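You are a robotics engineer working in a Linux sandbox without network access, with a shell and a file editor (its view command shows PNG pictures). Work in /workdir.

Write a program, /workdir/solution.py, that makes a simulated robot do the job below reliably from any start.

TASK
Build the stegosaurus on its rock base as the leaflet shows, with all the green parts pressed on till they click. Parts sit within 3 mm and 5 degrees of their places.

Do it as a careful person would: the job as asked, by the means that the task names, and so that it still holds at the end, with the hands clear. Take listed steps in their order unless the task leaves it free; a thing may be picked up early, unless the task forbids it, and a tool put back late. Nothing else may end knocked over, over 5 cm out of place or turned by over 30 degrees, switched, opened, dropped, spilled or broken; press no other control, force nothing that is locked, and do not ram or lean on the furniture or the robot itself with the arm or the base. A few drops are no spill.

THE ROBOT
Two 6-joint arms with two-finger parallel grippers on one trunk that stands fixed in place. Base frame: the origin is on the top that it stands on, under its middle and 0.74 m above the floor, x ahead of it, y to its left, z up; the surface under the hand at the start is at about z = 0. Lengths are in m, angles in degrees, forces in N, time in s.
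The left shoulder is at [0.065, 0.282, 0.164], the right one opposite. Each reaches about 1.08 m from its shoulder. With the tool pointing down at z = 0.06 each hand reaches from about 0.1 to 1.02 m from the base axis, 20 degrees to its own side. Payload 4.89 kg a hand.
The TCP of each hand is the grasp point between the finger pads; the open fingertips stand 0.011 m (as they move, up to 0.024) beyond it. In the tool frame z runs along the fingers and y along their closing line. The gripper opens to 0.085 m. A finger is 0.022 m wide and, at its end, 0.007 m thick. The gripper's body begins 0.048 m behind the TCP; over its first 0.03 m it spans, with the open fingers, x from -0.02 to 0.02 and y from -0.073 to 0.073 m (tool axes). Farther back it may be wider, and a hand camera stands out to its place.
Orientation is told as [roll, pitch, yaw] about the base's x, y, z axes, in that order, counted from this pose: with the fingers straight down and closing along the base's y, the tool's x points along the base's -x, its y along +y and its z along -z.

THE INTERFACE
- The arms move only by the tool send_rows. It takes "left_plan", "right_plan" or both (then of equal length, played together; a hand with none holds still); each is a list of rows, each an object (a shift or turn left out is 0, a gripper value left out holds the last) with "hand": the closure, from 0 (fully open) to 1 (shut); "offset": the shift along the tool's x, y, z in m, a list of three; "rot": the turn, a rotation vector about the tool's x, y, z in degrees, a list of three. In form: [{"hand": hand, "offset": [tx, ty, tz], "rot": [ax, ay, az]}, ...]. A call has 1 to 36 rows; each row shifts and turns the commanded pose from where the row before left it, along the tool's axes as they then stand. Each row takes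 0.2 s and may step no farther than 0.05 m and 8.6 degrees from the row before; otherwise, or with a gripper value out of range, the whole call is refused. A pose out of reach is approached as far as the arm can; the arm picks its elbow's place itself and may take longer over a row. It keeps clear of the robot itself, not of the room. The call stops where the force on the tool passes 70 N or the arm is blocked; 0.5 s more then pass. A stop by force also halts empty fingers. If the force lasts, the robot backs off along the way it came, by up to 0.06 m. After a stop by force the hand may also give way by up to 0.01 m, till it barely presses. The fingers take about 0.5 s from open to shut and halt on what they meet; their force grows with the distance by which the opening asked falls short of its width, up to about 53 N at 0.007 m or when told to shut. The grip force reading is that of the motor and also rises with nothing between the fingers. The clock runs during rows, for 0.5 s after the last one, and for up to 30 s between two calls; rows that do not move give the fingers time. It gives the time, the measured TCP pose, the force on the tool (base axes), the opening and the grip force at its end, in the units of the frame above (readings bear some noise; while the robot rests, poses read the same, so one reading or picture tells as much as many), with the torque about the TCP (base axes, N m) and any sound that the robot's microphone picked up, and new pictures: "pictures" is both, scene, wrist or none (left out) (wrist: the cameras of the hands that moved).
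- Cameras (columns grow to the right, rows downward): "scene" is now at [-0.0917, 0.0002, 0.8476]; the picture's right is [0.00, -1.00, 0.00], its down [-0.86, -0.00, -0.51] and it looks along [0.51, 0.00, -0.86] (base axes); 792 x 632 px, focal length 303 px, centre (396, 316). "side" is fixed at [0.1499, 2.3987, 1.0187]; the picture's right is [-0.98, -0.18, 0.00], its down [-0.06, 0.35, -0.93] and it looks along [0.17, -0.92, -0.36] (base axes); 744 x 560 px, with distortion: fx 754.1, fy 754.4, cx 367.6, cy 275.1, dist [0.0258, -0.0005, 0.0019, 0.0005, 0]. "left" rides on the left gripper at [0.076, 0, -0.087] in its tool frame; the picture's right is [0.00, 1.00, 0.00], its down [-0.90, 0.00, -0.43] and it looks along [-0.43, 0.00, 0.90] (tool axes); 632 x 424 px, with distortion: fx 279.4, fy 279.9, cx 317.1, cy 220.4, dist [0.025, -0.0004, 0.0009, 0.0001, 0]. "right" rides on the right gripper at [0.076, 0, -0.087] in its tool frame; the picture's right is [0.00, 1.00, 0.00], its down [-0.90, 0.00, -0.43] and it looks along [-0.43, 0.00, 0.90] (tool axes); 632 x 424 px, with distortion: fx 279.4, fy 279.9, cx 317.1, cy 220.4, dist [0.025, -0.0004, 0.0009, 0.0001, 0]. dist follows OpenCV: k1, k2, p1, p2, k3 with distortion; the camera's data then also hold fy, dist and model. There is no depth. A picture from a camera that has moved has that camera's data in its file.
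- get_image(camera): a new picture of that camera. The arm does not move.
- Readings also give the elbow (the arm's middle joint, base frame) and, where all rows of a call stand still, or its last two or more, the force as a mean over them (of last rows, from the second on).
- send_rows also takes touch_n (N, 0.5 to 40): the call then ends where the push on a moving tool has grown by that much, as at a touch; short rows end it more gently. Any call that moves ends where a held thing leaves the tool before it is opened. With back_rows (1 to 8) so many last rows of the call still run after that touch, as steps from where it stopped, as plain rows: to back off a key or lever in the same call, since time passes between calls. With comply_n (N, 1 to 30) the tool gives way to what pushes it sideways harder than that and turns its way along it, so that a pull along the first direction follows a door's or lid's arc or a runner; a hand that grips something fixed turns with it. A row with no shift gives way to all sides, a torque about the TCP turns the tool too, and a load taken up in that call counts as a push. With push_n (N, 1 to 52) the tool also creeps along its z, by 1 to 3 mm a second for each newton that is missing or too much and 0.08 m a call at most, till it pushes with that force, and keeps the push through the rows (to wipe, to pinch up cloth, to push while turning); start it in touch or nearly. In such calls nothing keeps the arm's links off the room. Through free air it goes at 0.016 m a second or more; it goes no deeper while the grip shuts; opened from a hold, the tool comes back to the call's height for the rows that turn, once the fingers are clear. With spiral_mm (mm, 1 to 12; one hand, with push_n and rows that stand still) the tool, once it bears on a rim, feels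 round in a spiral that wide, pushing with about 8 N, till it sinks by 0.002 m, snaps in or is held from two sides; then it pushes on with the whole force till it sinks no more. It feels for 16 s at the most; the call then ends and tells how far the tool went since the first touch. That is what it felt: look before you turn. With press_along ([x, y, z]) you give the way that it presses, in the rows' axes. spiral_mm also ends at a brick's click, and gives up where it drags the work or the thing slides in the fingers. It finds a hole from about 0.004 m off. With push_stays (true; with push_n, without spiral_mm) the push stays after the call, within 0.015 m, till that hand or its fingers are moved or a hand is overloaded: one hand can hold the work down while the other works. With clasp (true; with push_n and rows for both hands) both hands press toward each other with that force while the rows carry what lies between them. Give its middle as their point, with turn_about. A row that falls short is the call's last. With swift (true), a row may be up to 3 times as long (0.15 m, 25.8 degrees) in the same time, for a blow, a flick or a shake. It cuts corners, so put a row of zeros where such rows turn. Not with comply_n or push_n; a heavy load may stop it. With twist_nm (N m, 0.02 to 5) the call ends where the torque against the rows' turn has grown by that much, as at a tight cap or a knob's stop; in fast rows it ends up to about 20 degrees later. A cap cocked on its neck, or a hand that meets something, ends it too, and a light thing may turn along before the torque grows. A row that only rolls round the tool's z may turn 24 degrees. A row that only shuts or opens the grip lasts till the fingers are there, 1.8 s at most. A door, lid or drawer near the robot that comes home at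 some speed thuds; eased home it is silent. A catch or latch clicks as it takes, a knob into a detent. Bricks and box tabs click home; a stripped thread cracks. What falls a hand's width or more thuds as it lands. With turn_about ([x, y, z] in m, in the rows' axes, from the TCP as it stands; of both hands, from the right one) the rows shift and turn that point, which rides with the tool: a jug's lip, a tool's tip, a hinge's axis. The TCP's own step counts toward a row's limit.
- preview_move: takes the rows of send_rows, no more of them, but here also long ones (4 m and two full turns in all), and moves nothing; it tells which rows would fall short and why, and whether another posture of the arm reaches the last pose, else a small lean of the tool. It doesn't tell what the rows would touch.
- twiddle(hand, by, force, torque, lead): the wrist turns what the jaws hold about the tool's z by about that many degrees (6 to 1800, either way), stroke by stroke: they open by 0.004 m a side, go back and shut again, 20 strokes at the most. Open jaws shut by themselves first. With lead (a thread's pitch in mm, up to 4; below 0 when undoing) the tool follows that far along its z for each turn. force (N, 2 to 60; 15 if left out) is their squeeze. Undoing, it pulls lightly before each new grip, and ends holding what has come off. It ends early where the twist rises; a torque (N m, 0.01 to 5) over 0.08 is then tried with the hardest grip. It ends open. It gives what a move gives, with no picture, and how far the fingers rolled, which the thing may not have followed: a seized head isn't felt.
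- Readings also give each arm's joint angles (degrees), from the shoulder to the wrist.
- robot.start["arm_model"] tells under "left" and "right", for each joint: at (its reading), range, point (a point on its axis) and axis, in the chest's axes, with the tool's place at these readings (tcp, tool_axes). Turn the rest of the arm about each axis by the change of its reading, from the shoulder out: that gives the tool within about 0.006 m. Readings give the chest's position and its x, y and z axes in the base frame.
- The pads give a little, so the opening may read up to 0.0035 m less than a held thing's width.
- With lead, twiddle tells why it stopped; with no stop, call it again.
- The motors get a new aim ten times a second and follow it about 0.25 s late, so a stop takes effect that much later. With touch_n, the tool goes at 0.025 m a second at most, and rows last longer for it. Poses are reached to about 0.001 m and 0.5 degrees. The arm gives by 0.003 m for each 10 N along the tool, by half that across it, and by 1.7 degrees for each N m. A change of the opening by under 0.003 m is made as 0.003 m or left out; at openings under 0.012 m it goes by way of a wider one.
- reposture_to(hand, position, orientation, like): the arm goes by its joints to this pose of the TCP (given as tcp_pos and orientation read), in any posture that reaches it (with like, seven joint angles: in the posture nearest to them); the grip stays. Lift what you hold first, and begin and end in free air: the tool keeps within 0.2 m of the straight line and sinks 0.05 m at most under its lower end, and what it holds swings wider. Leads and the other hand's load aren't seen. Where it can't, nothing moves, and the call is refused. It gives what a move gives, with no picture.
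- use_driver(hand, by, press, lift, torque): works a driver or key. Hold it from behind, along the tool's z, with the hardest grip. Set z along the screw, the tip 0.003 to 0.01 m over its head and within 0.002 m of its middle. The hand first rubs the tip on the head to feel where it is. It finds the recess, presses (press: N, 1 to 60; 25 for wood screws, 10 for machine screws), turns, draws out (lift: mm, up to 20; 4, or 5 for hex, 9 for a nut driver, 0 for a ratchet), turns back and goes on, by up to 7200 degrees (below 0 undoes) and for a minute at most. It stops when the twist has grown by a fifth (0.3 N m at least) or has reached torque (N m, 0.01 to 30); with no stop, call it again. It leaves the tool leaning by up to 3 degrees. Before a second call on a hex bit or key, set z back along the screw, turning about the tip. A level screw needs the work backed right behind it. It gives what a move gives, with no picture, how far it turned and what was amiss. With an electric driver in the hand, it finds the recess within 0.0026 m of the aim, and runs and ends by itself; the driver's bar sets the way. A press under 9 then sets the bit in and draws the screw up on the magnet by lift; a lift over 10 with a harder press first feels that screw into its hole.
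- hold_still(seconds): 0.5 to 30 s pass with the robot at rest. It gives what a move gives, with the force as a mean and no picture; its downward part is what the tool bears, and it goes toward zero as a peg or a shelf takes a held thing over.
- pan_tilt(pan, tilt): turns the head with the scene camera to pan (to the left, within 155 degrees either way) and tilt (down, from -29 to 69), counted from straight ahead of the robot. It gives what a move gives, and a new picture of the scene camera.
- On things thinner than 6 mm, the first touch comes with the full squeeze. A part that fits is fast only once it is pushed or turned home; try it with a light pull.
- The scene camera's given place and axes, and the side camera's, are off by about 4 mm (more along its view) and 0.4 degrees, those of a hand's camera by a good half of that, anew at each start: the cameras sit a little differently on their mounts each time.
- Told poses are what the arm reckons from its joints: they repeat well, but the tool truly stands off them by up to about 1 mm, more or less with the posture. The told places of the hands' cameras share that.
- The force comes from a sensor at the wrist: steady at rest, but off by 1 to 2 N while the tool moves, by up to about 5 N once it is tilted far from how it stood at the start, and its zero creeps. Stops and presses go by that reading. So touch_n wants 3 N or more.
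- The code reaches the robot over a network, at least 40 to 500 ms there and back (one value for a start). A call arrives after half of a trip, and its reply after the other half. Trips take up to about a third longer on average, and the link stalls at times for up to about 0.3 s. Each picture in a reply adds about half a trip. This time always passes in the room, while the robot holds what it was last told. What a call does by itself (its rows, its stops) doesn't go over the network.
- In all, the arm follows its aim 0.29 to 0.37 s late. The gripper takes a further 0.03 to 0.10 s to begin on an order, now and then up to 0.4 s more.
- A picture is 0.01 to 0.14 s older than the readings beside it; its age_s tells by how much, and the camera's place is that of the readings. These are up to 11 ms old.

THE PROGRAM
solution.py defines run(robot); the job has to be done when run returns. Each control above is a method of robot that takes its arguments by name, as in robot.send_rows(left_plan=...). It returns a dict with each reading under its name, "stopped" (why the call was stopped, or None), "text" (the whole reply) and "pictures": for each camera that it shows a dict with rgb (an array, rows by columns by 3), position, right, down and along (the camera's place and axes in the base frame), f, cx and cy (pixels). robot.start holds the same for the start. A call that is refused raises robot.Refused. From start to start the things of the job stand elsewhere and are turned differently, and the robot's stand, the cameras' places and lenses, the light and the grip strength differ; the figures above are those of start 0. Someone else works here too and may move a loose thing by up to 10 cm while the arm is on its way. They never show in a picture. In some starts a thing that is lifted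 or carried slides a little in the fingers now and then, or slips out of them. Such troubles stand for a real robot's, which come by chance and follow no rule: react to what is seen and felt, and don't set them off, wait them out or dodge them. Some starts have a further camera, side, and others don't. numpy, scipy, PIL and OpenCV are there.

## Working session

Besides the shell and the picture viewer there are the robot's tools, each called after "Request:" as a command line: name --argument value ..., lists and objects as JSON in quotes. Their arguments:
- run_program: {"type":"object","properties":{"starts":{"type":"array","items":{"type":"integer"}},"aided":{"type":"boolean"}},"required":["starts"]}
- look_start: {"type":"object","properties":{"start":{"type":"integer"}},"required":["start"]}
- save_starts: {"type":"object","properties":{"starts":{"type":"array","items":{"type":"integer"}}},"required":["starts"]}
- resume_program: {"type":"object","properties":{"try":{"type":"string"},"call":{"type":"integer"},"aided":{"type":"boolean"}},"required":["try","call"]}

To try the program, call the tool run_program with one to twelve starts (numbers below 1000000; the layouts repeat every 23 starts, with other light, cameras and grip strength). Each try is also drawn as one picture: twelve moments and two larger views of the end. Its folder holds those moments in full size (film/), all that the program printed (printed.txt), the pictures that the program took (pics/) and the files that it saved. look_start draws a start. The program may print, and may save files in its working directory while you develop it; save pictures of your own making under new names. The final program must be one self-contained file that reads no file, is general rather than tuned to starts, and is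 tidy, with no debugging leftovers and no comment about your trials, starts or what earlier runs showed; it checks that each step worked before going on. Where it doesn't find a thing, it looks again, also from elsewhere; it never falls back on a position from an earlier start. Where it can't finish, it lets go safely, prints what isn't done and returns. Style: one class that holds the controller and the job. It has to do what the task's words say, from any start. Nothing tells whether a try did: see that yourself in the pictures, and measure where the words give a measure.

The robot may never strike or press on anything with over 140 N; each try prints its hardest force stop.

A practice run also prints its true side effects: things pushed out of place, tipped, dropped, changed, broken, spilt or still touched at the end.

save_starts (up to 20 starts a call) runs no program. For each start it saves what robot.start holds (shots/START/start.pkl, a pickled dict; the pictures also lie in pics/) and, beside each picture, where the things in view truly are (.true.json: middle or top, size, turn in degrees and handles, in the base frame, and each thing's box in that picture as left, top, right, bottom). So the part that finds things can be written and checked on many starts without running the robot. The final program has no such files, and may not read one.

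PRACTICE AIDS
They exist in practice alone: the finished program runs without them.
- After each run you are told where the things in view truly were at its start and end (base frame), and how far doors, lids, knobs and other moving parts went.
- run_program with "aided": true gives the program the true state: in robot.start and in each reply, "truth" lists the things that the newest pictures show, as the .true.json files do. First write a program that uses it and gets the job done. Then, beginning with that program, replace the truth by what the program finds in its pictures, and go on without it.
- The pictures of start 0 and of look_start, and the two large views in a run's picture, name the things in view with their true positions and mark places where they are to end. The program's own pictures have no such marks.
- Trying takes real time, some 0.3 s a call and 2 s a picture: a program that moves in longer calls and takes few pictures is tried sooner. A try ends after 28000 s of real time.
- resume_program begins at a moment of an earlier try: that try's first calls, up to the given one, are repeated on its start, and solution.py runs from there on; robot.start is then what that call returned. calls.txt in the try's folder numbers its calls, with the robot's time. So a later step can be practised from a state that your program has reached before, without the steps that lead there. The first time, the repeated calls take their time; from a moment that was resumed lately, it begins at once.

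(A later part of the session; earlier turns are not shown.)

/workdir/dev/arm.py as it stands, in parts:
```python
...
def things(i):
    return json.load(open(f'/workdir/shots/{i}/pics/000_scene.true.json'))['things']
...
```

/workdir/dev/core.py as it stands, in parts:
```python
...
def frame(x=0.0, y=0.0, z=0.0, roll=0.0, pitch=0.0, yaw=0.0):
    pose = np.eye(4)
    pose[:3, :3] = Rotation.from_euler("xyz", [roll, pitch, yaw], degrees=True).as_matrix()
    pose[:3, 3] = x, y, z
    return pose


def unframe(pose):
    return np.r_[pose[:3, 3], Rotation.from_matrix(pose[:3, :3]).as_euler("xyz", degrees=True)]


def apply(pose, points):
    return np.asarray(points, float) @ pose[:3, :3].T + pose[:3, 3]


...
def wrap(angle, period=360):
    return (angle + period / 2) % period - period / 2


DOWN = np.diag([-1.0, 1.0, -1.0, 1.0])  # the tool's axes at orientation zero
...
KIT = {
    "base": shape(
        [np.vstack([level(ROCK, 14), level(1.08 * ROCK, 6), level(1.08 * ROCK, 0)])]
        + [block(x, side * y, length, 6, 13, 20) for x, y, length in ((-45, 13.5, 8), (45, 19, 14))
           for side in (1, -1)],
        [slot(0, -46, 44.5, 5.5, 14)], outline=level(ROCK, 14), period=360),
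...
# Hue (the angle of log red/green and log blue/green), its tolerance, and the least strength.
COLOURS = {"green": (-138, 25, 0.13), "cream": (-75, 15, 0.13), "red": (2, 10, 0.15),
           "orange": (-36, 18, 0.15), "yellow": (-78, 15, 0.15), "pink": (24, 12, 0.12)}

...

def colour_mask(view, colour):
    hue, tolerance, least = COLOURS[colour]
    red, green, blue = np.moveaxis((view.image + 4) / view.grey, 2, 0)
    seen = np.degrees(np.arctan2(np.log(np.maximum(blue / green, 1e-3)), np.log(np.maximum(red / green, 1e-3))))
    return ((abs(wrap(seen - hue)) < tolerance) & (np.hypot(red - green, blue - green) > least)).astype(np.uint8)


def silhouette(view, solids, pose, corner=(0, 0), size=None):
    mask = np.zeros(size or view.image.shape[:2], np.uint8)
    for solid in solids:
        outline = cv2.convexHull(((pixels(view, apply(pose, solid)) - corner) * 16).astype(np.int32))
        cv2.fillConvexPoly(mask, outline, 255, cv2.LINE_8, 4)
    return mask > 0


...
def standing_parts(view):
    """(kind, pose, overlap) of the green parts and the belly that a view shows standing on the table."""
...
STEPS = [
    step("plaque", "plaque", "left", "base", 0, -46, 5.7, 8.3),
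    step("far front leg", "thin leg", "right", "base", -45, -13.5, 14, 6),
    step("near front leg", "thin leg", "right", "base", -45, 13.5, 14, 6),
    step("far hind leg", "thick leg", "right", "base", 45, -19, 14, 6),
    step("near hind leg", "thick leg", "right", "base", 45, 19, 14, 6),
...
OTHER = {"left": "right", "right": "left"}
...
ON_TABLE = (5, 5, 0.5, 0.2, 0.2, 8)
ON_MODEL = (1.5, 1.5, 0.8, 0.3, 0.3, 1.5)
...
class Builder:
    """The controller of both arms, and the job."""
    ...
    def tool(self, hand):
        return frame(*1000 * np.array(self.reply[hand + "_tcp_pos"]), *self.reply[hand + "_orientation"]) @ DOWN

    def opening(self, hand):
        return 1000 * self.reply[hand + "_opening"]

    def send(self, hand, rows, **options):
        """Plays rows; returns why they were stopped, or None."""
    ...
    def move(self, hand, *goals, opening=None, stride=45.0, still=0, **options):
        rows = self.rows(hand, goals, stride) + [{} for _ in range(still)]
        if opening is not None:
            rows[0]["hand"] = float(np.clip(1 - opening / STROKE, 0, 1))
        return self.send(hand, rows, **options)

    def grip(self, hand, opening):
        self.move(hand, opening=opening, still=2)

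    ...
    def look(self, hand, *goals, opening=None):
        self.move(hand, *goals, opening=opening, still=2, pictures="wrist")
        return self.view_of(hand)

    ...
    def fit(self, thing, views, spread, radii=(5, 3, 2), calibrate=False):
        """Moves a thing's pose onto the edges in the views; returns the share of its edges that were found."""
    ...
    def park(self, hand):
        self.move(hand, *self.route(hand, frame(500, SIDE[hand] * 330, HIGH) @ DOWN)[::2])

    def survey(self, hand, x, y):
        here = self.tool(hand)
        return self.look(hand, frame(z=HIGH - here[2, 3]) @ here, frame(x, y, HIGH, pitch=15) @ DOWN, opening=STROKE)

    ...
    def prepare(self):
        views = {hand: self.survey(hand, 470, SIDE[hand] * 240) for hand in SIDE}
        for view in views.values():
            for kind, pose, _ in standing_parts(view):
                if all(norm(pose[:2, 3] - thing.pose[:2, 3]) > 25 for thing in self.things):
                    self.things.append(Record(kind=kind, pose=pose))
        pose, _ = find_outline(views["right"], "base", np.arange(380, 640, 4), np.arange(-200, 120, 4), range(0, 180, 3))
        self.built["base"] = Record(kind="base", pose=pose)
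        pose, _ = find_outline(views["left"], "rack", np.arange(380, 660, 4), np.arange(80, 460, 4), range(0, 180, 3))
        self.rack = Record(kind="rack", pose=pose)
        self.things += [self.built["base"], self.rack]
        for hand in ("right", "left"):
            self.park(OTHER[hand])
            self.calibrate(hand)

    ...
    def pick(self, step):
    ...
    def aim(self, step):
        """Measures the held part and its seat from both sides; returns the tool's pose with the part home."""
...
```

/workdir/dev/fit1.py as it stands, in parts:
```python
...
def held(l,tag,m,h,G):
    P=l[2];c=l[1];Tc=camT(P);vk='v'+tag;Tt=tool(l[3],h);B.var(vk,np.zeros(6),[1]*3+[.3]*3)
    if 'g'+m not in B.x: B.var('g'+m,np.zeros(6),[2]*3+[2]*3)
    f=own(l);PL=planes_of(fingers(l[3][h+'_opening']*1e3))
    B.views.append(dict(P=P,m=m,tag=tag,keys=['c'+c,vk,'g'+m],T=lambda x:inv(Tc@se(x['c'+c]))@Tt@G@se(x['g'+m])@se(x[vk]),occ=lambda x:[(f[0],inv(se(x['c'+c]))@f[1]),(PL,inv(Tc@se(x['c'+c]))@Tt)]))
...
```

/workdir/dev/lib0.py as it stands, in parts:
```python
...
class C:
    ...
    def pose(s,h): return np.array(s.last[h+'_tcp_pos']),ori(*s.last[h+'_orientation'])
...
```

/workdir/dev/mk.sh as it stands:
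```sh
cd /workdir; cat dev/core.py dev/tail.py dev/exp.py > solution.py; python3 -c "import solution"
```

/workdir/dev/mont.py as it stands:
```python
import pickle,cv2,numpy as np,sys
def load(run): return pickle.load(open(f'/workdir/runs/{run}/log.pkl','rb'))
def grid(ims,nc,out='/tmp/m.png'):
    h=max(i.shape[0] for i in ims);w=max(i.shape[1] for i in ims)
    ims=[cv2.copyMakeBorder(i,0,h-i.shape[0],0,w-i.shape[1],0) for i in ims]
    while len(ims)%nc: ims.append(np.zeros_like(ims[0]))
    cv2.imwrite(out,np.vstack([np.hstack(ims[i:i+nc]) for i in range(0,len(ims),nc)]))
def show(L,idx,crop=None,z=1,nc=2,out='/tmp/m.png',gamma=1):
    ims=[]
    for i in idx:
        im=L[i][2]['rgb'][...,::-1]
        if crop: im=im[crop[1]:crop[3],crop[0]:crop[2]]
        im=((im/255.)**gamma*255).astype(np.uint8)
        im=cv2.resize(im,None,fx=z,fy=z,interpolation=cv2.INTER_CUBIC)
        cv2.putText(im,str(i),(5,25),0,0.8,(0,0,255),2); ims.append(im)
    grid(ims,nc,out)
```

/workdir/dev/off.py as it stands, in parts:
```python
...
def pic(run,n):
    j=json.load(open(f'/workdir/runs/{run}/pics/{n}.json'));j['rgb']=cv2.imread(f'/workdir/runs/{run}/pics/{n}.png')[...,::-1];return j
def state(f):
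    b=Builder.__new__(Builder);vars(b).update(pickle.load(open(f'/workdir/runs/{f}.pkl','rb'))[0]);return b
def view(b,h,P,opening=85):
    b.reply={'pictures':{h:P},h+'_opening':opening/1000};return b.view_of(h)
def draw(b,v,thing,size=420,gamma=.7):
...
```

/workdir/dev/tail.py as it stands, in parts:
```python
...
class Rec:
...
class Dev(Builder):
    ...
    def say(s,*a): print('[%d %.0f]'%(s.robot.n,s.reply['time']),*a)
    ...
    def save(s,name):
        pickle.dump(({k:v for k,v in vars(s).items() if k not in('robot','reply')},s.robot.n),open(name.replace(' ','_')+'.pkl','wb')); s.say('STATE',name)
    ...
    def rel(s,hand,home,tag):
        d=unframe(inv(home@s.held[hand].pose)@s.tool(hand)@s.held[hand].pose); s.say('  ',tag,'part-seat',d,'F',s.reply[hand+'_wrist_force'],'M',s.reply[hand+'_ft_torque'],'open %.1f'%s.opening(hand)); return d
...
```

```bash
cd /workdir && cut -c1-200 runs/013_start5/printed.txt | head -60; ls runs/013_start5/pics
```

```text
[41 118] ===== far front leg
[44 126]   fit thin leg  0.72 [ 630.18 -283.46   -0.37    0.12   -0.01   91.83] d [ 0.14 -0.04 -0.26  0.09 -0.02 -2.44] 
[47 132]   held open 21.6
[49 136]   fit thin leg held 0.75 [  -0.32    0.59   44.73 -179.67    0.01   89.54] d [ 1.15 -0.29  0.24  0.31 -0.    0.23] 
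[49 136]   fit base  0.59 [480.93 -63.18   0.41   0.19   0.11 118.37] d [ 1.92 -0.02  0.82 -0.22  0.14  0.22] 
[51 139]    above part-seat [-0.09  0.18  9.22 -0.26 -0.02  0.09] F [0.4, -0.2, -0.2] M [0.01, 0.05, -0.01] open 21.6
[51 139] STATE above far front leg
[52 141]    push5 part-seat [-0.21 -0.46  2.82 -0.36  0.08  0.09] F [0.7, -0.1, 0.3] M [-0.02, 0.11, -0.01] open 21.6
[53 144]   TEXT right heard: snap
[53 144]    push 10 part-seat [-0.53 -0.64 -0.48 -0.36  0.08 -0.11] F [0.4, -1.0, 11.7] M [-0.17, 0.21, -0.12] open 21.6
[54 146]    push 15 part-seat [-0.58 -0.81 -0.58 -0.46  0.08 -0.31] F [-0.6, -2.0, 14.1] M [-0.04, 0.19, -0.27] open 22.0
[55 149]    push 20 part-seat [-0.54 -1.02 -0.67 -0.56  0.08 -0.41] F [-1.9, -2.4, 18.9] M [-0.07, 0.17, -0.26] open 22.0
[56 152]    push 25 part-seat [-0.59 -1.11 -0.77 -0.56  0.08 -0.31] F [-3.4, -3.2, 23.6] M [-0.05, 0.17, -0.23] open 22.0
[57 154]    push 30 part-seat [-0.55 -1.32 -0.97 -0.66  0.08 -0.22] F [-5.5, -4.3, 30.6] M [-0.04, 0.17, -0.17] open 22.0
[58 157]    push 40 part-seat [-0.86 -2.65 -6.47 -0.86  0.28  0.08] F [-3.9, -4.6, 36.1] M [-0.15, 0.16, 0.0] open 21.6
[59 159]    eased part-seat [-0.86 -2.16 -6.47 -0.86  0.18 -0.12] F [4.9, 2.2, 1.0] M [-0.02, -0.06, -0.11] open 21.6
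[62 164]   fit thin leg  0.79 [514.37 -96.47  14.44   0.18  -0.   118.61] d [-0.21 -0.07 -0.01 -0.   -0.11  0.24] 
[62 164]   fit base  0.74 [480.81 -63.12   0.21  -0.18   0.07 118.33] d [ 0.11  0.07 -0.2  -0.37 -0.05 -0.04] 
[62 164]   RESULT [-0.3  -0.26  0.13  0.37 -0.07  0.29]
[62 164] STATE done far front leg
[63 166] ===== near front leg
[65 173]   fit thin leg  0.37 [ 605.97 -372.71    0.17   -0.32    0.06  142.52] d [ 0.25  0.11  0.25 -0.15  0.08 -1.03] 
[68 179]   held open 20.8
[70 184]   fit thin leg held 0.32 [ -0.42  -0.46  45.26 177.62   0.14  90.09] d [ 0.08 -0.49 -0.13 -1.85 -0.39 -0.01] 
[70 184]   fit base  0.72 [480.55 -63.12  -0.07   0.14   0.17 118.5 ] d [ 0.12  0.24 -0.28  0.32  0.11  0.17] 
[72 187]    above part-seat [ 0.08  0.57  9.17  0.19 -0.01  0.02] F [-0.1, 0.2, -0.3] M [-0.04, -0.01, -0.01] open 20.8
[72 187] STATE above near front leg
[73 189]    push5 part-seat [ 0.03  0.17  7.17  0.09 -0.01  0.02] F [-0.4, -0.4, 5.2] M [0.0, 0.1, 0.0] open 20.8
[74 207]   TEXT right the right tool went since the first touch: [0.0016, -0.0032, -0.0004]
[74 207]    spiral part-seat [-3.32 -0.27  6.74 -0.41 -0.41 -0.39] F [2.9, 3.1, 5.2] M [0.2, 0.01, -0.04] open 20.8
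[75 209]    push 10 part-seat [-3.45  0.72  6.75 -0.21 -0.11  0.22] F [1.7, 0.9, 10.8] M [0.06, 0.1, -0.02] open 20.8
[76 212]    push 15 part-seat [-3.46  0.77  6.75 -0.21 -0.21  0.21] F [1.0, 0.6, 13.4] M [0.09, 0.1, -0.02] open 20.8
[77 214]    push 20 part-seat [-3.59  0.73  6.75 -0.21 -0.21  0.21] F [-0.3, 0.2, 19.0] M [0.05, 0.13, -0.01] open 20.8
[78 217]    push 25 part-seat [-3.65  0.42  6.75 -0.21 -0.21  0.21] F [-1.4, -0.7, 23.8] M [0.11, 0.17, -0.01] open 20.8
[79 219]    push 30 part-seat [-3.73  0.12  6.55 -0.31 -0.11  0.22] F [-0.6, -1.3, 30.5] M [0.01, 0.19, -0.01] open 20.8
[80 222]    push 40 part-seat [-5.36 -1.02  4.94 -0.52 -0.01  0.22] F [1.1, -3.4, 39.2] M [0.01, 0.17, -0.02] open 20.4
[81 224]    eased part-seat [-3.03  2.63  5.16  0.19 -0.11  0.22] F [0.9, -0.2, 0.4] M [-0.01, 0.07, -0.02] open 20.4
[84 230]   fit thin leg  0.20 [ 489.43 -109.6    14.11    0.09    0.2   118.4 ] d [-0.13  0.9   0.   -0.04  0.02 -0.09] 
[84 230]   fit base  0.69 [480.58 -62.83  -0.11  -0.15   0.22 118.19] d [ 0.25 -0.17 -0.05 -0.29  0.05 -0.3 ] 
[84 230]   RESULT [-0.46  0.76  0.09  0.24 -0.02  0.21]
[84 230] STATE done near front leg
[85 231] ===== far hind leg
[87 237]   fit thick leg  0.66 [ 642.93 -328.9    -0.29    0.16   -0.04  103.  ] d [-0.22 -0.28 -0.14  0.13  0.05  0.06] 
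[90 243]   held open 33.6
[92 248]   fit thick leg held 0.81 [   0.31    0.5    44.2  -179.71   -0.18   89.8 ] d [ 0.85 -0.12  0.39  0.13  0.02  0.3 ] 
[92 248]   fit base  0.60 [480.5  -63.24  -0.26   0.21   0.06 118.21] d [-0.32  0.26 -0.15  0.36 -0.16  0.01] 
[94 251]    above part-seat [ 0.16  0.43  8.88  0.09 -0.18  0.09] F [0.3, -0.2, -0.1] M [0.02, 0.04, -0.01] open 33.6
[94 251] STATE above far hind leg
[95 253]    push5 part-seat [-0.12  0.03  4.48 -0.01 -0.18  0.09] F [1.2, -0.5, 0.3] M [-0.02, 0.05, -0.02] open 33.6
[96 256]    push 10 part-seat [-0.13 -0.65  1.58 -0.01 -0.18  0.09] F [-0.9, -1.3, 10.2] M [-0.11, 0.14, 0.01] open 33.6
[97 258]    push 15 part-seat [-0.15 -0.61  1.48 -0.01  0.02 -0.11] F [-0.4, -2.5, 14.7] M [-0.14, 0.17, -0.01] open 33.6
[98 261]    push 20 part-seat [-0.25 -0.71  1.48  0.09  0.02 -0.01] F [-3.6, -3.4, 19.8] M [-0.12, 0.25, 0.04] open 33.6
[99 264]    push 25 part-seat [-0.15 -0.96  1.28 -0.11  0.12 -0.01] F [-2.0, -4.1, 24.1] M [-0.16, 0.18, 0.03] open 33.6
[100 266]   TEXT right heard: snap
[100 266]    push 30 part-seat [-0.4  -0.68  0.08 -0.21  0.12 -0.11] F [-4.2, -5.3, 29.6] M [-0.12, 0.08, -0.01] open 33.6
[101 269]    push 40 part-seat [-0.15 -2.74 -8.31 -0.51  0.02 -0.11] F [-2.2, -3.6, 33.5] M [-0.08, 0.12, 0.01] open 33.6
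[102 271]    eased part-seat [-0.1  -2.3  -8.41 -0.41 -0.08 -0.01] F [4.7, 1.1, 0.9] M [0.08, -0.11, 0.05] open 33.6
[105 277]   fit thick leg  0.78 [476.05 -14.29  14.34   0.27  -0.04 118.37] d [ 0.22 -0.16  0.71  0.06 -0.1   0.17] 
[105 277]   fit base  0.70 [480.57 -62.93  -0.12  -0.26   0.17 118.33] d [ 0.24 -0.21  0.15 -0.47  0.11  0.12] 
[105 277]   RESULT [-0.08 -0.17  0.49  0.53 -0.21  0.04]
056_left.json
056_left.png
059_right.json
059_right.png
060_right.json
060_right.png
061_right.json
061_right.png
066_right.json
066_right.png
068_right.json
068_right.png
083_right.json
083_right.png
084_right.json
084_right.png
086_right.json
086_right.png
087_right.json
087_right.png
092_right.json
092_right.png
093_right.json
093_right.png
109_right.json
109_right.png
110_right.json
110_right.png
113_right.json
113_right.png
114_right.json
114_right.png
118_right.json
118_right.png
120_right.json
120_right.png
133_right.json
133_right.png
135_right.json
135_right.png
```

View /workdir/runs/013_start5/film.png

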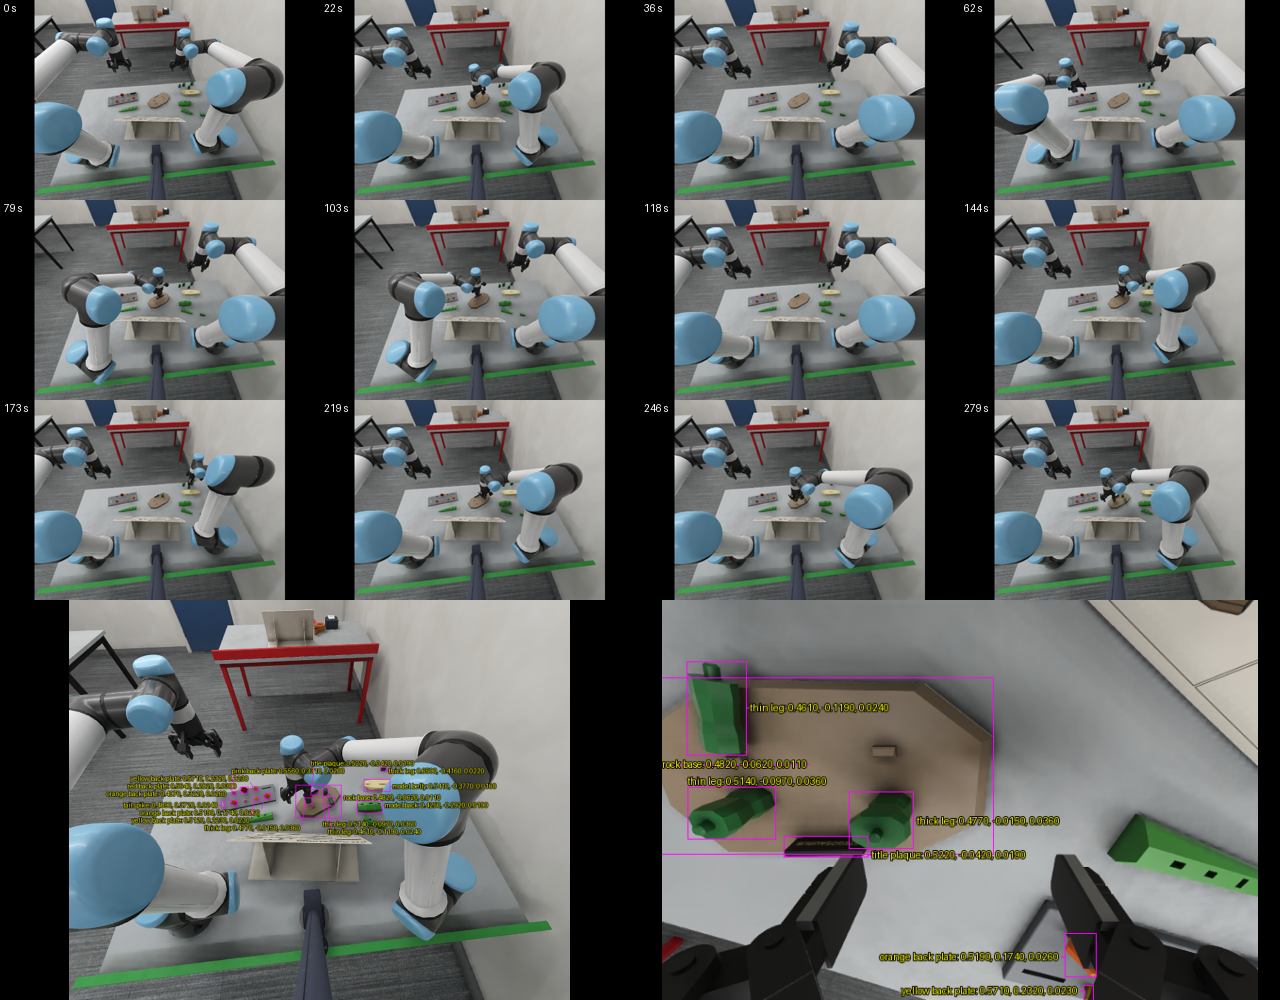

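```bash
cd /workdir
cat > /tmp/t.py <<'E'
import sys; sys.path.insert(0,'/workdir/dev')
from off import *
b=state('013_start5/done_far_front_leg')
print([(t.kind,unframe(t.pose)[[0,1,5]]) for t in b.things])
ims=[]
for n,tr,k in(('083_right',(605,-374,90),'thin leg'),('084_right',(605,-374,90),'thin leg'),('135_right',(650,-416,91),'thick leg')):
    v=view(b,'right',pic('013_start5',n))
    print([(k,unframe(p)[[0,1,5]],round(s,2)) for k,p,s in standing_parts(v)])
    t=min(b.things,key=lambda t:norm(t.pose[:2,3]-tr[:2])); t.kind=k;t.pose=frame(tr[0],tr[1],yaw=tr[2])
    print(b.fit(t,[v],ON_TABLE,(3,2)),unframe(t.pose))
    ims+=[cv2.resize(v.image[...,::-1].astype(np.uint8),(626,420)),draw(b,v,t)]
cv2.imwrite('/tmp/m.png',np.vstack([np.hstack(ims[i:i+2]) for i in(0,2,4)]))
E
python3 /tmp/t.py
```

```text
[('tail', array([421.71, 164.16,  98.  ])), ('thick leg', array([ 642.48, -328.71,  103.14])), ('thin leg', array([ 609.74, -375.27,  126.  ])), ('back', array([ 425.56, -291.4 ,   88.  ])), ('neck', array([ 355.81, -262.63,   60.  ])), ('head', array([ 299.45, -407.25,   70.  ])), ('belly', array([ 541.7 , -377.33,   84.  ])), ('base', array([480.81, -63.12, 118.33])), ('rack', array([533.61, 276.22,  98.31])), ('plaque', array([522.7 , -42.86, 118.18])), ('thin leg', array([514.37, -96.47, 118.61]))]
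[('thin leg', array([522.23, -92.15, 118.  ]), np.float64(0.96))]
0.0 [ 605. -374.    0.    0.    0.   90.]
[('thin leg', array([524.62, -96.86, 122.  ]), np.float64(0.95))]
0.0 [ 605. -374.    0.    0.    0.   90.]
[('thick leg', array([486.69, -14.86, 116.  ]), np.float64(0.89)), ('thin leg', array([ 528.74, -106.1 ,  122.  ]), np.float64(0.9)), ('head', array([ 482.44, -126.13,   22.  ]), np.float64(0.74))]
0.0 [ 650. -416.    0.    0.    0.   91.]
```

View /tmp/m.png

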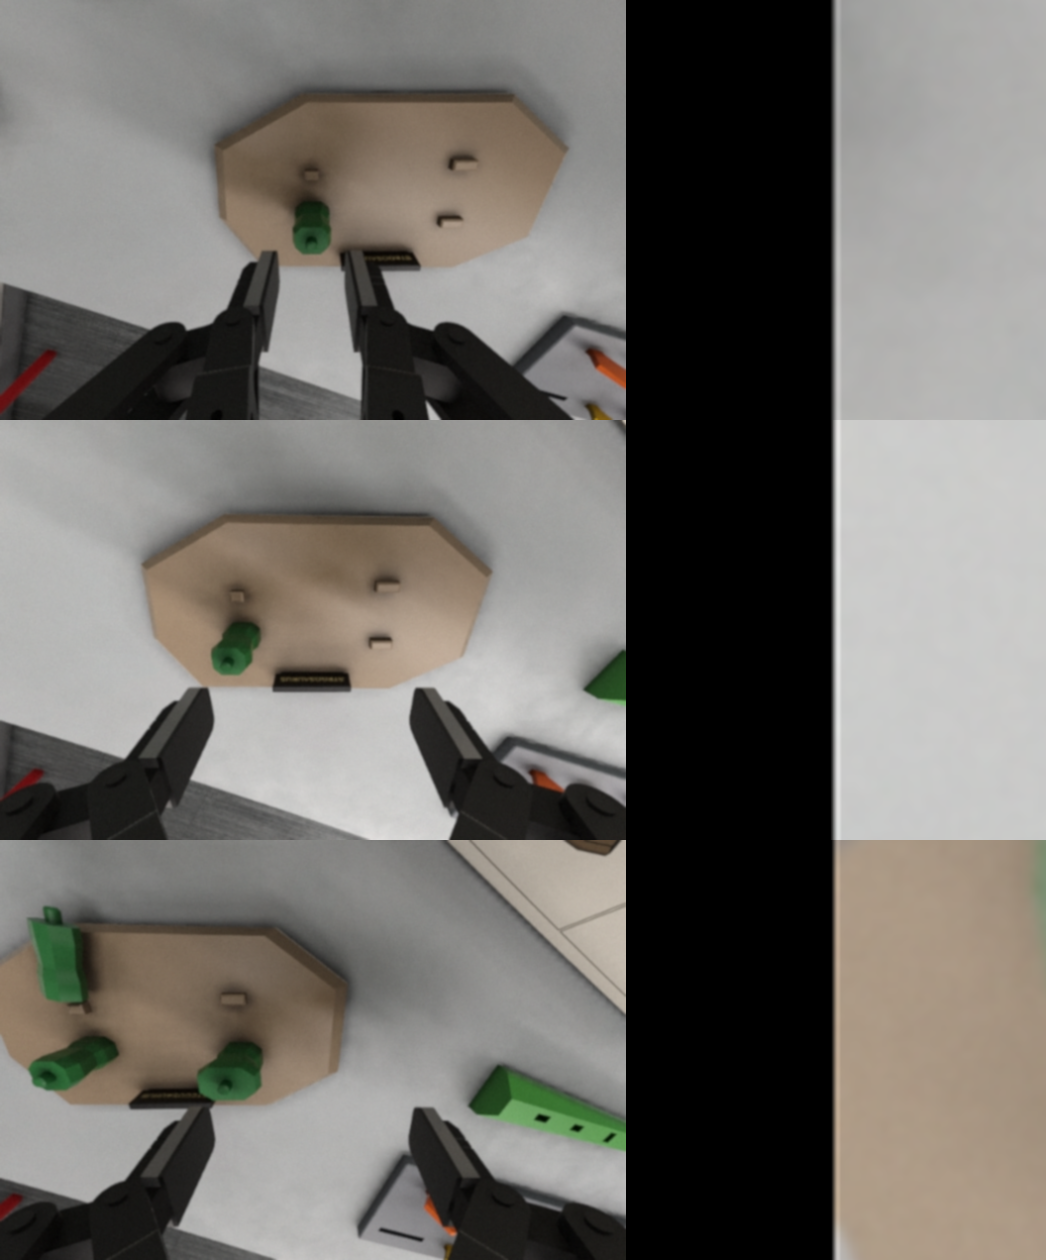

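```bash
cd /workdir && cat > /tmp/t.py <<'E'
import sys,os; sys.path.insert(0,'/workdir/dev')
from off import *
b=state('013_start5/done_far_front_leg')
print(sorted(os.listdir('runs/011_start5/pics'))[:12])
ims=[]
for n,tr,k in(('086_right',(605,-374,90),'thin leg'),('087_right',(605,-374,90),'thin leg')):
    v=view(b,'right',pic('013_start5',n))
    print([(k,unframe(p)[[0,1,5]],round(s,2)) for k,p,s in standing_parts(v)])
    t=min(b.things,key=lambda t:norm(t.pose[:2,3]-tr[:2])); t.kind=k;t.pose=frame(tr[0],tr[1],yaw=tr[2])
    print(b.fit(t,[v],ON_TABLE,(3,2)),unframe(t.pose))
    ims+=[cv2.resize(v.image[...,::-1].astype(np.uint8),(626,420)),draw(b,v,t)]
cv2.imwrite('/tmp/m.png',np.vstack([np.hstack(ims[i:i+2]) for i in(0,2)]))
E
python3 /tmp/t.py
```

```text
['000_left.json', '000_left.png', '000_right.json', '000_right.png', '000_scene.json', '000_scene.png', '000_side.json', '000_side.png', '001_left.json', '001_left.png', '002_right.json', '002_right.png']
[('thick leg', array([ 651.9 , -416.02,   86.  ]), np.float64(0.86)), ('thick leg', array([ 645.43, -326.88,  104.  ]), np.float64(0.8)), ('thin leg', array([ 608.88, -373.19,  140.  ]), np.float64(0.69)), ('belly', array([ 539.95, -376.61,   84.  ]), np.float64(0.98))]
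0.7602708631250884 [ 604.73 -373.4    -0.35   -0.      0.03   89.78]
[('thick leg', array([ 645.01, -324.6 ,   96.  ]), np.float64(0.79)), ('thin leg', array([ 607.5 , -370.57,   48.  ]), np.float64(0.71)), ('thick leg', array([ 651.86, -414.93,   90.  ]), np.float64(0.87))]
0.8421281649361813 [ 604.49 -372.93    0.09    0.02    0.12   89.47]
```

View /tmp/m.png

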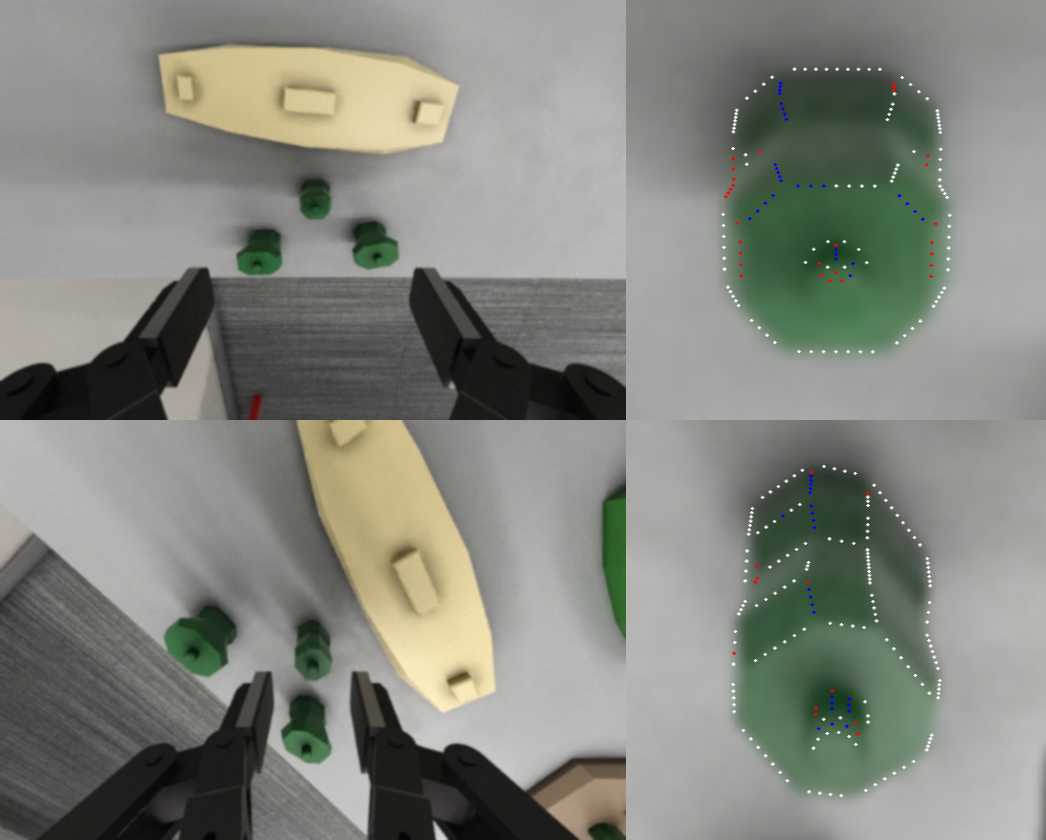

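```bash
cd /workdir && cat > /tmp/t.py <<'E'
import sys,os; sys.path.insert(0,'/workdir/dev')
from off import *
import core
L=pickle.load(open('runs/010_start1/log.pkl','rb')); print(type(L), list(L)[:8] if isinstance(L,dict) else [ (x[0] if isinstance(x,tuple) else type(x)) for x in L])
k=list(L)[0]; print(type(L[k]), list(L[k])[:30] if isinstance(L[k],dict) else '')
E
python3 /tmp/t.py; cat dev/mont.py
```

```text
<class 'list'> ['r1', 'r2', 'b', 'l1', 'l2', 'leaf']
import pickle,cv2,numpy as np,sys
def load(run): return pickle.load(open(f'/workdir/runs/{run}/log.pkl','rb'))
def grid(ims,nc,out='/tmp/m.png'):
    h=max(i.shape[0] for i in ims);w=max(i.shape[1] for i in ims)
    ims=[cv2.copyMakeBorder(i,0,h-i.shape[0],0,w-i.shape[1],0) for i in ims]
    while len(ims)%nc: ims.append(np.zeros_like(ims[0]))
    cv2.imwrite(out,np.vstack([np.hstack(ims[i:i+nc]) for i in range(0,len(ims),nc)]))
def show(L,idx,crop=None,z=1,nc=2,out='/tmp/m.png',gamma=1):
    ims=[]
    for i in idx:
        im=L[i][2]['rgb'][...,::-1]
        if crop: im=im[crop[1]:crop[3],crop[0]:crop[2]]
        im=((im/255.)**gamma*255).astype(np.uint8)
        im=cv2.resize(im,None,fx=z,fy=z,interpolation=cv2.INTER_CUBIC)
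        cv2.putText(im,str(i),(5,25),0,0.8,(0,0,255),2); ims.append(im)
    grid(ims,nc,out)Traceback (most recent call last):
  File "/tmp/t.py", line 5, in <module>
    k=list(L)[0]; print(type(L[k]), list(L[k])[:30] if isinstance(L[k],dict) else '')
                             ~^^^
TypeError: list indices must be integers or slices, not tuple
```

```bash
cd /workdir && cat > dev/sv.py <<'E'
# survey test set from runs/010
import sys,os; sys.path.insert(0,'/workdir/dev')
from off import *
import core
def views(i,keys=('r1','r2')):
    L=pickle.load(open(f'/workdir/runs/010_start{i}/log.pkl','rb')); st=pickle.load(open(f'/workdir/shots/{i}/start.pkl','rb'))
    b=Builder(Record(start=st)); out=[]
    for e in L:
        if e[0] in keys: out.append(view(b,'right' if e[0][0]!='l' else 'left',e[2]))
    return b,out
def truth(i):
    T={}
    for c in('scene','left','right','side'):
        f=f'/workdir/shots/{i}/pics/000_{c}.true.json'
        if os.path.exists(f):
            for t in json.load(open(f))['things']: T[tuple(t['centre'])]=t
    return list(T.values())
E
cat > /tmp/t.py <<'E'
import sys; sys.path.insert(0,'/workdir/dev')
from sv import *
def mask2(view,colour,fl=14,least=.2):
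    hue,tol,_=COLOURS[colour]
    r,g,b=np.moveaxis(np.log(view.image/view.grey+fl/140),2,0)
    seen=np.degrees(np.arctan2(b-g,r-g))
    return ((abs(wrap(seen-hue))<tol)&(np.hypot(r-g,b-g)>least)).astype(np.uint8)
ims=[]
for i in (1,4,8,12):
    b,V=views(i); v=V[0]
    im=v.image[...,::-1].astype(np.uint8)
    m=np.dstack([colour_mask(v,'green'),mask2(v,'green',14,.14),mask2(v,'green',14,.2)])*255
    ims+=[im[:300],m[:300]]
grid(ims,2)
E
python3 /tmp/t.py
```

```text
(no output)
```

View /tmp/m.png

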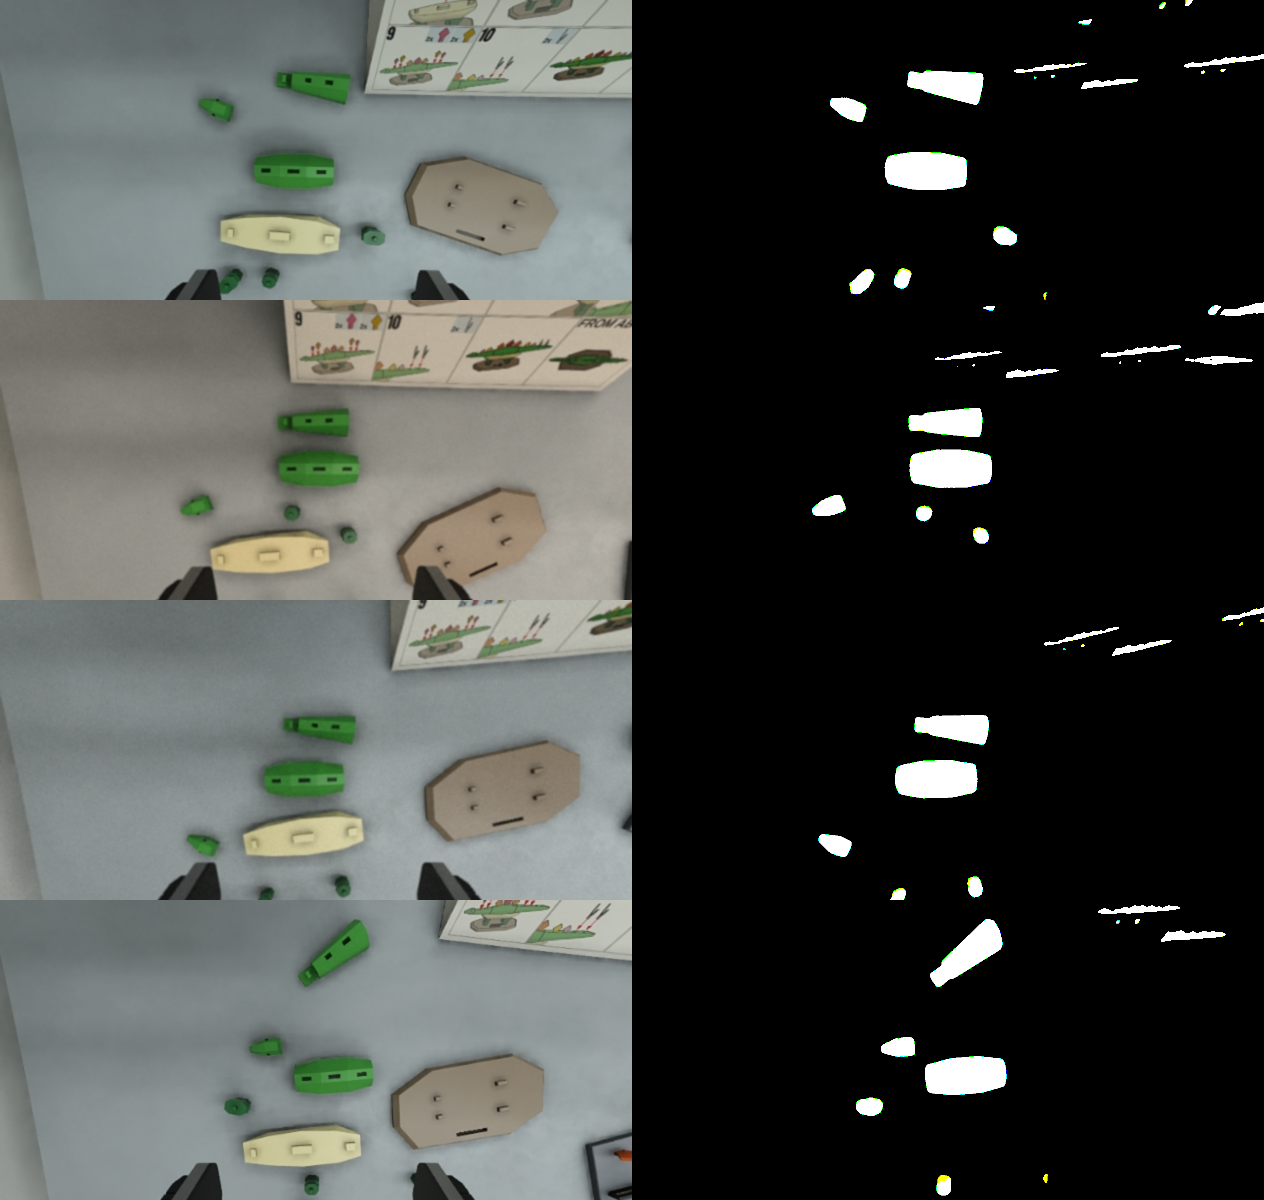

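```bash
cd /workdir && python3 - <<'E'
s=open('dev/core.py').read()
a=s.index('def colour_mask'); b=s.index('def silhouette')
s=s[:a]+'''def colour_mask(view, colour):
    hue, tolerance, least = COLOURS[colour]
    red, green, blue = np.moveaxis(np.log(view.image / view.grey + 0.1), 2, 0)
    seen = np.degrees(np.arctan2(blue - green, red - green))
    return ((abs(wrap(seen - hue)) < tolerance) & (np.hypot(red - green, blue - green) > least)).astype(np.uint8)


'''+s[b:]
s=s.replace('''"green": (-138, 25, 0.13), "cream": (-75, 15, 0.13), "red": (2, 10, 0.15),
           "orange": (-36, 18, 0.15), "yellow": (-78, 15, 0.15), "pink": (24, 12, 0.12)''','''"green": (-138, 25, 0.2), "cream": (-75, 15, 0.13), "red": (2, 10, 0.3),
           "orange": (-36, 18, 0.3), "yellow": (-78, 15, 0.35), "pink": (24, 12, 0.18)''')
s=s.replace('''        for view in views.values():
            for kind''','''        for view in [self.survey("right", 590, -260), *views.values()]:
            for kind''')
open('dev/core.py','w').write(s)
E
cat > dev/exp.py <<'E'
def snap(b): return 'snap' in b.reply['text']
def trial(b,st,force=(15,22,28)):
    h=st.hand; green=KIT[st.kind].colour=='green'
    b.say('=====',st.name)
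    part=b.pick(st); b.say('  held open %.1f'%b.opening(h)); home=b.aim(st)
    b.move(h,frame(z=st.depth+2.5)@home,stride=15,still=1); b.rel(h,home,'above'); b.save('above '+st.name)
    b.send(h,[{}]*12,push_n=6); d=b.rel(h,home,'push6'); ok=snap(b)
    if d[2]>st.depth-1.5:
        b.send(h,[{}]*3,push_n=8,spiral_mm=3); d=b.rel(h,home,'spiral'); ok=snap(b)
    if d[2]>st.depth-1.5: b.say('MISSED'); return False
    for f in force if green or st.kind=='belly' else (10,):
        if ok: break
        b.send(h,[{}]*8,push_n=f); d=b.rel(h,home,'push %d'%f); ok=snap(b)
    b.send(h,[{}]*7,push_n=1); b.rel(h,home,'eased')
    part.pose=b.tool(h)@part.pose; b.held[h]=None; b.things.append(part); b.built[st.name]=part
    b.grip(h,KIT[st.kind].grip.width+9)
    part.pose=b.built[st.parent].pose@st.seat
    v=[b.look(h,frame(z=45)@b.tool(h),)]
    v.append(b.look(h,b.tool(h)@frame(y=45),opening=85))
    b.fit(part,v,ON_MODEL); b.fit(b.built[st.parent],v,ON_MODEL); b.say('  RESULT',unframe(inv(b.built[st.parent].pose@st.seat)@part.pose))
    b.save('done '+st.name)
    if green and not ok:
        top=KIT[st.kind].corners[:,2].max()
        x,y,z=apply(part.pose,(0,0,top+24+4)); g=frame(x,y,z,yaw=unframe(part.pose)[5]-KIT[st.kind].grip.turn)@DOWN
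        b.move(h,frame(z=15)@g,opening=0,still=2); b.move(h,g)
        for f in (8,20,30,40,50):
            b.send(h,[{}]*8,push_n=f); b.say('  top',f,unframe(inv(part.pose)@b.tool(h))[:3]-(0,0,top+24),b.reply[h+'_wrist_force'],b.opening(h))
            if snap(b): break
        b.send(h,[{}]*7,push_n=1); b.move(h,frame(z=40)@b.tool(h)); b.save('done '+st.name)
    return True
def run(robot):
    b=Dev(Rec(robot)); b.prepare(); b.save('ready')
    for st in STEPS[:7]:
        b.park(OTHER[st.hand])
        if not trial(b,st): break
E
sh dev/mk.sh
```

```text
(no output)
```

Request:
run_program --starts '[5]'

```text
start 5: the program ran to its end; ended at 365 s after 147 calls; force stops 0; side effects: none; picture: runs/014_start5/film.png
truly, at the start (base frame, m): rock base middle [0.485, -0.06, 0.011], turned 118.0 degrees; model belly middle [0.541, -0.377, 0.016], turned 84.0 degrees; red back plate middle [0.564, 0.282, 0.03], turned 99.0 degrees; orange back plate middle [0.519, 0.174, 0.026], turned 99.0 degrees; orange back plate middle [0.497, 0.322, 0.026], turned 99.0 degrees; yellow back plate middle [0.571, 0.232, 0.023], turned 99.0 degrees; pink back plate middle [0.504, 0.273, 0.02], turned 99.0 degrees; yellow back plate middle [0.512, 0.223, 0.023], turned 99.0 degrees; pink back plate middle [0.556, 0.331, 0.02], turned 99.0 degrees; tail spike middle [0.489, 0.372, 0.024], turned 99.0 degrees; tail spike middle [0.549, 0.381, 0.024], turned 99.0 degrees; title plaque middle [0.579, 0.183, 0.018], turned 99.0 degrees; thin leg middle [0.631, -0.284, 0.022], turned 92.0 degrees; thin leg middle [0.605, -0.374, 0.022], turned 90.0 degrees; thick leg middle [0.643, -0.329, 0.022], turned 103.0 degrees; thick leg middle [0.65, -0.416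, 0.022], turned 91.0 degrees
truly, at the end (base frame, m): rock base middle [0.486, -0.06, 0.011], turned 118.0 degrees; model belly middle [0.485, -0.062, 0.066], turned 118.0 degrees; red back plate middle [0.564, 0.282, 0.03], turned 99.0 degrees; orange back plate middle [0.519, 0.174, 0.026], turned 99.0 degrees; orange back plate middle [0.497, 0.322, 0.026], turned 99.0 degrees; yellow back plate middle [0.571, 0.232, 0.023], turned 99.0 degrees; yellow back plate middle [0.512, 0.223, 0.023], turned 99.0 degrees; pink back plate middle [0.556, 0.331, 0.02], turned 99.0 degrees; tail spike middle [0.489, 0.372, 0.024], turned 99.0 degrees; tail spike middle [0.549, 0.381, 0.024], turned 99.0 degrees; title plaque middle [0.525, -0.041, 0.019], turned 118.0 degrees; thin leg middle [0.518, -0.096, 0.036], turned 117.0 degrees; thin leg middle [0.494, -0.108, 0.036], turned 118.0 degrees; thick leg middle [0.447, -0.031, 0.036], turned 118.0 degrees; thick leg middle [0.48, -0.014, 0.036], turned 118.0 degrees; model back middle [0.485, -0.062, 0.093], turned 118.0 degrees
0.5  -0.31  0.03  0.02] 
[121 308]   fit base  0.73 [483.6  -61.98  -0.52   0.26   0.42 117.85] d [-0.42  0.2  -0.84  0.04  0.27  0.02] 
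[121 308]   RESULT [-0.05 -0.41  1.34 -0.35 -0.24 -0.  ]
[121 308] STATE done belly
[122 309] ===== back
[123 312]   fit back  0.84 [ 424.66 -291.51   -0.25    0.09    0.03   87.04] d [ 0.39 -0.08 -0.25  0.09  0.03  1.04] 
[123 312]   fit back  0.84 [ 424.66 -291.51   -0.25   -0.09   -0.03  -92.96] d [-0.39  0.08 -0.25 -0.09 -0.03  1.04] 
[124 314]   fit back  0.76 [ 424.4  -291.39    0.1     0.26    0.09   86.97] d [ 0.11  0.27  0.35  0.17  0.06 -0.06] 
[127 321]   held open 50.8
[129 326]   fit back held 0.66 [  1.25   0.26  24.01 179.77  -0.14 179.66] d [-1.18 -0.11  0.19 -0.19  0.15  0.27] 
[129 326]   fit belly  0.80 [484.08 -61.06  50.85  -0.18   0.32 117.84] d [ 0.26 -0.21  0.03 -0.09  0.15 -0.01] 
[131 328]    above part-seat [ 0.3  -0.2   8.34  0.25 -0.19  0.1 ] F [0.8, 0.3, -0.6] M [-0.04, 0.12, -0.01] open 50.8
[131 328] STATE above back
[132 332]    push6 part-seat [ 0.05 -0.45  6.44  0.05  0.21  0.1 ] F [-1.2, -0.4, 4.8] M [-0.11, 0.04, -0.05] open 50.8
[133 336]   TEXT right the right tool went since the first touch: [0.0006, -0.0018, -0.0056] | stopped in row 3 (right hand): it sank and bears again, or is held from two sides; the commanded pose is now the measured one
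[133 336]    spiral part-seat [-1.76 -0.26  1.12 -0.16 -0.19  0.4 ] F [0.9, -0.1, 1.1] M [-0.06, 0.11, -0.01] open 50.8
[134 338]    push 15 part-seat [-1.85 -0.43  1.02 -0.15 -0.19  0.3 ] F [-2.9, -1.9, 14.6] M [-0.09, 0.14, -0.08] open 50.8
[135 341]    push 22 part-seat [-1.9  -0.52  0.92 -0.15 -0.19  0.3 ] F [-4.4, -2.3, 19.6] M [-0.18, 0.22, -0.11] open 50.8
[136 344]    push 28 part-seat [-1.9  -0.52  0.82 -0.15 -0.19  0.2 ] F [-6.1, -3.7, 26.8] M [-0.14, 0.27, -0.13] open 50.8
[137 346]    eased part-seat [-1.94 -0.48  1.12 -0.16 -0.29  0.4 ] F [0.3, -0.5, 0.9] M [-0.02, 0.08, -0.03] open 50.8
[140 351]   fit back  0.73 [484.3  -61.26  76.03   0.25   0.59 118.02] d [-0.42 -0.18  1.18  0.42  0.27  0.18] 
[140 351]   fit belly  0.70 [484.29 -61.17  50.75  -0.19   0.11 117.92] d [-0.19 -0.14 -0.11 -0.01 -0.21  0.08] 
[140 351]   RESULT [-0.14 -0.05  1.29  0.44  0.48  0.1 ]
[140 351] STATE done back
[143 357]   top 8 [-0.41 -0.31 -0.63] [-1.0, -0.8, 8.0] 0.0
[144 359]   top 20 [-0.45 -0.4  -0.73] [-4.0, -2.3, 19.6] 0.0
[145 362]   TEXT right heard: snap
[145 362]   top 30 [-0.54 -0.58 -1.63] [-6.2, -3.5, 29.4] 0.0
[147 365] STATE done back
```

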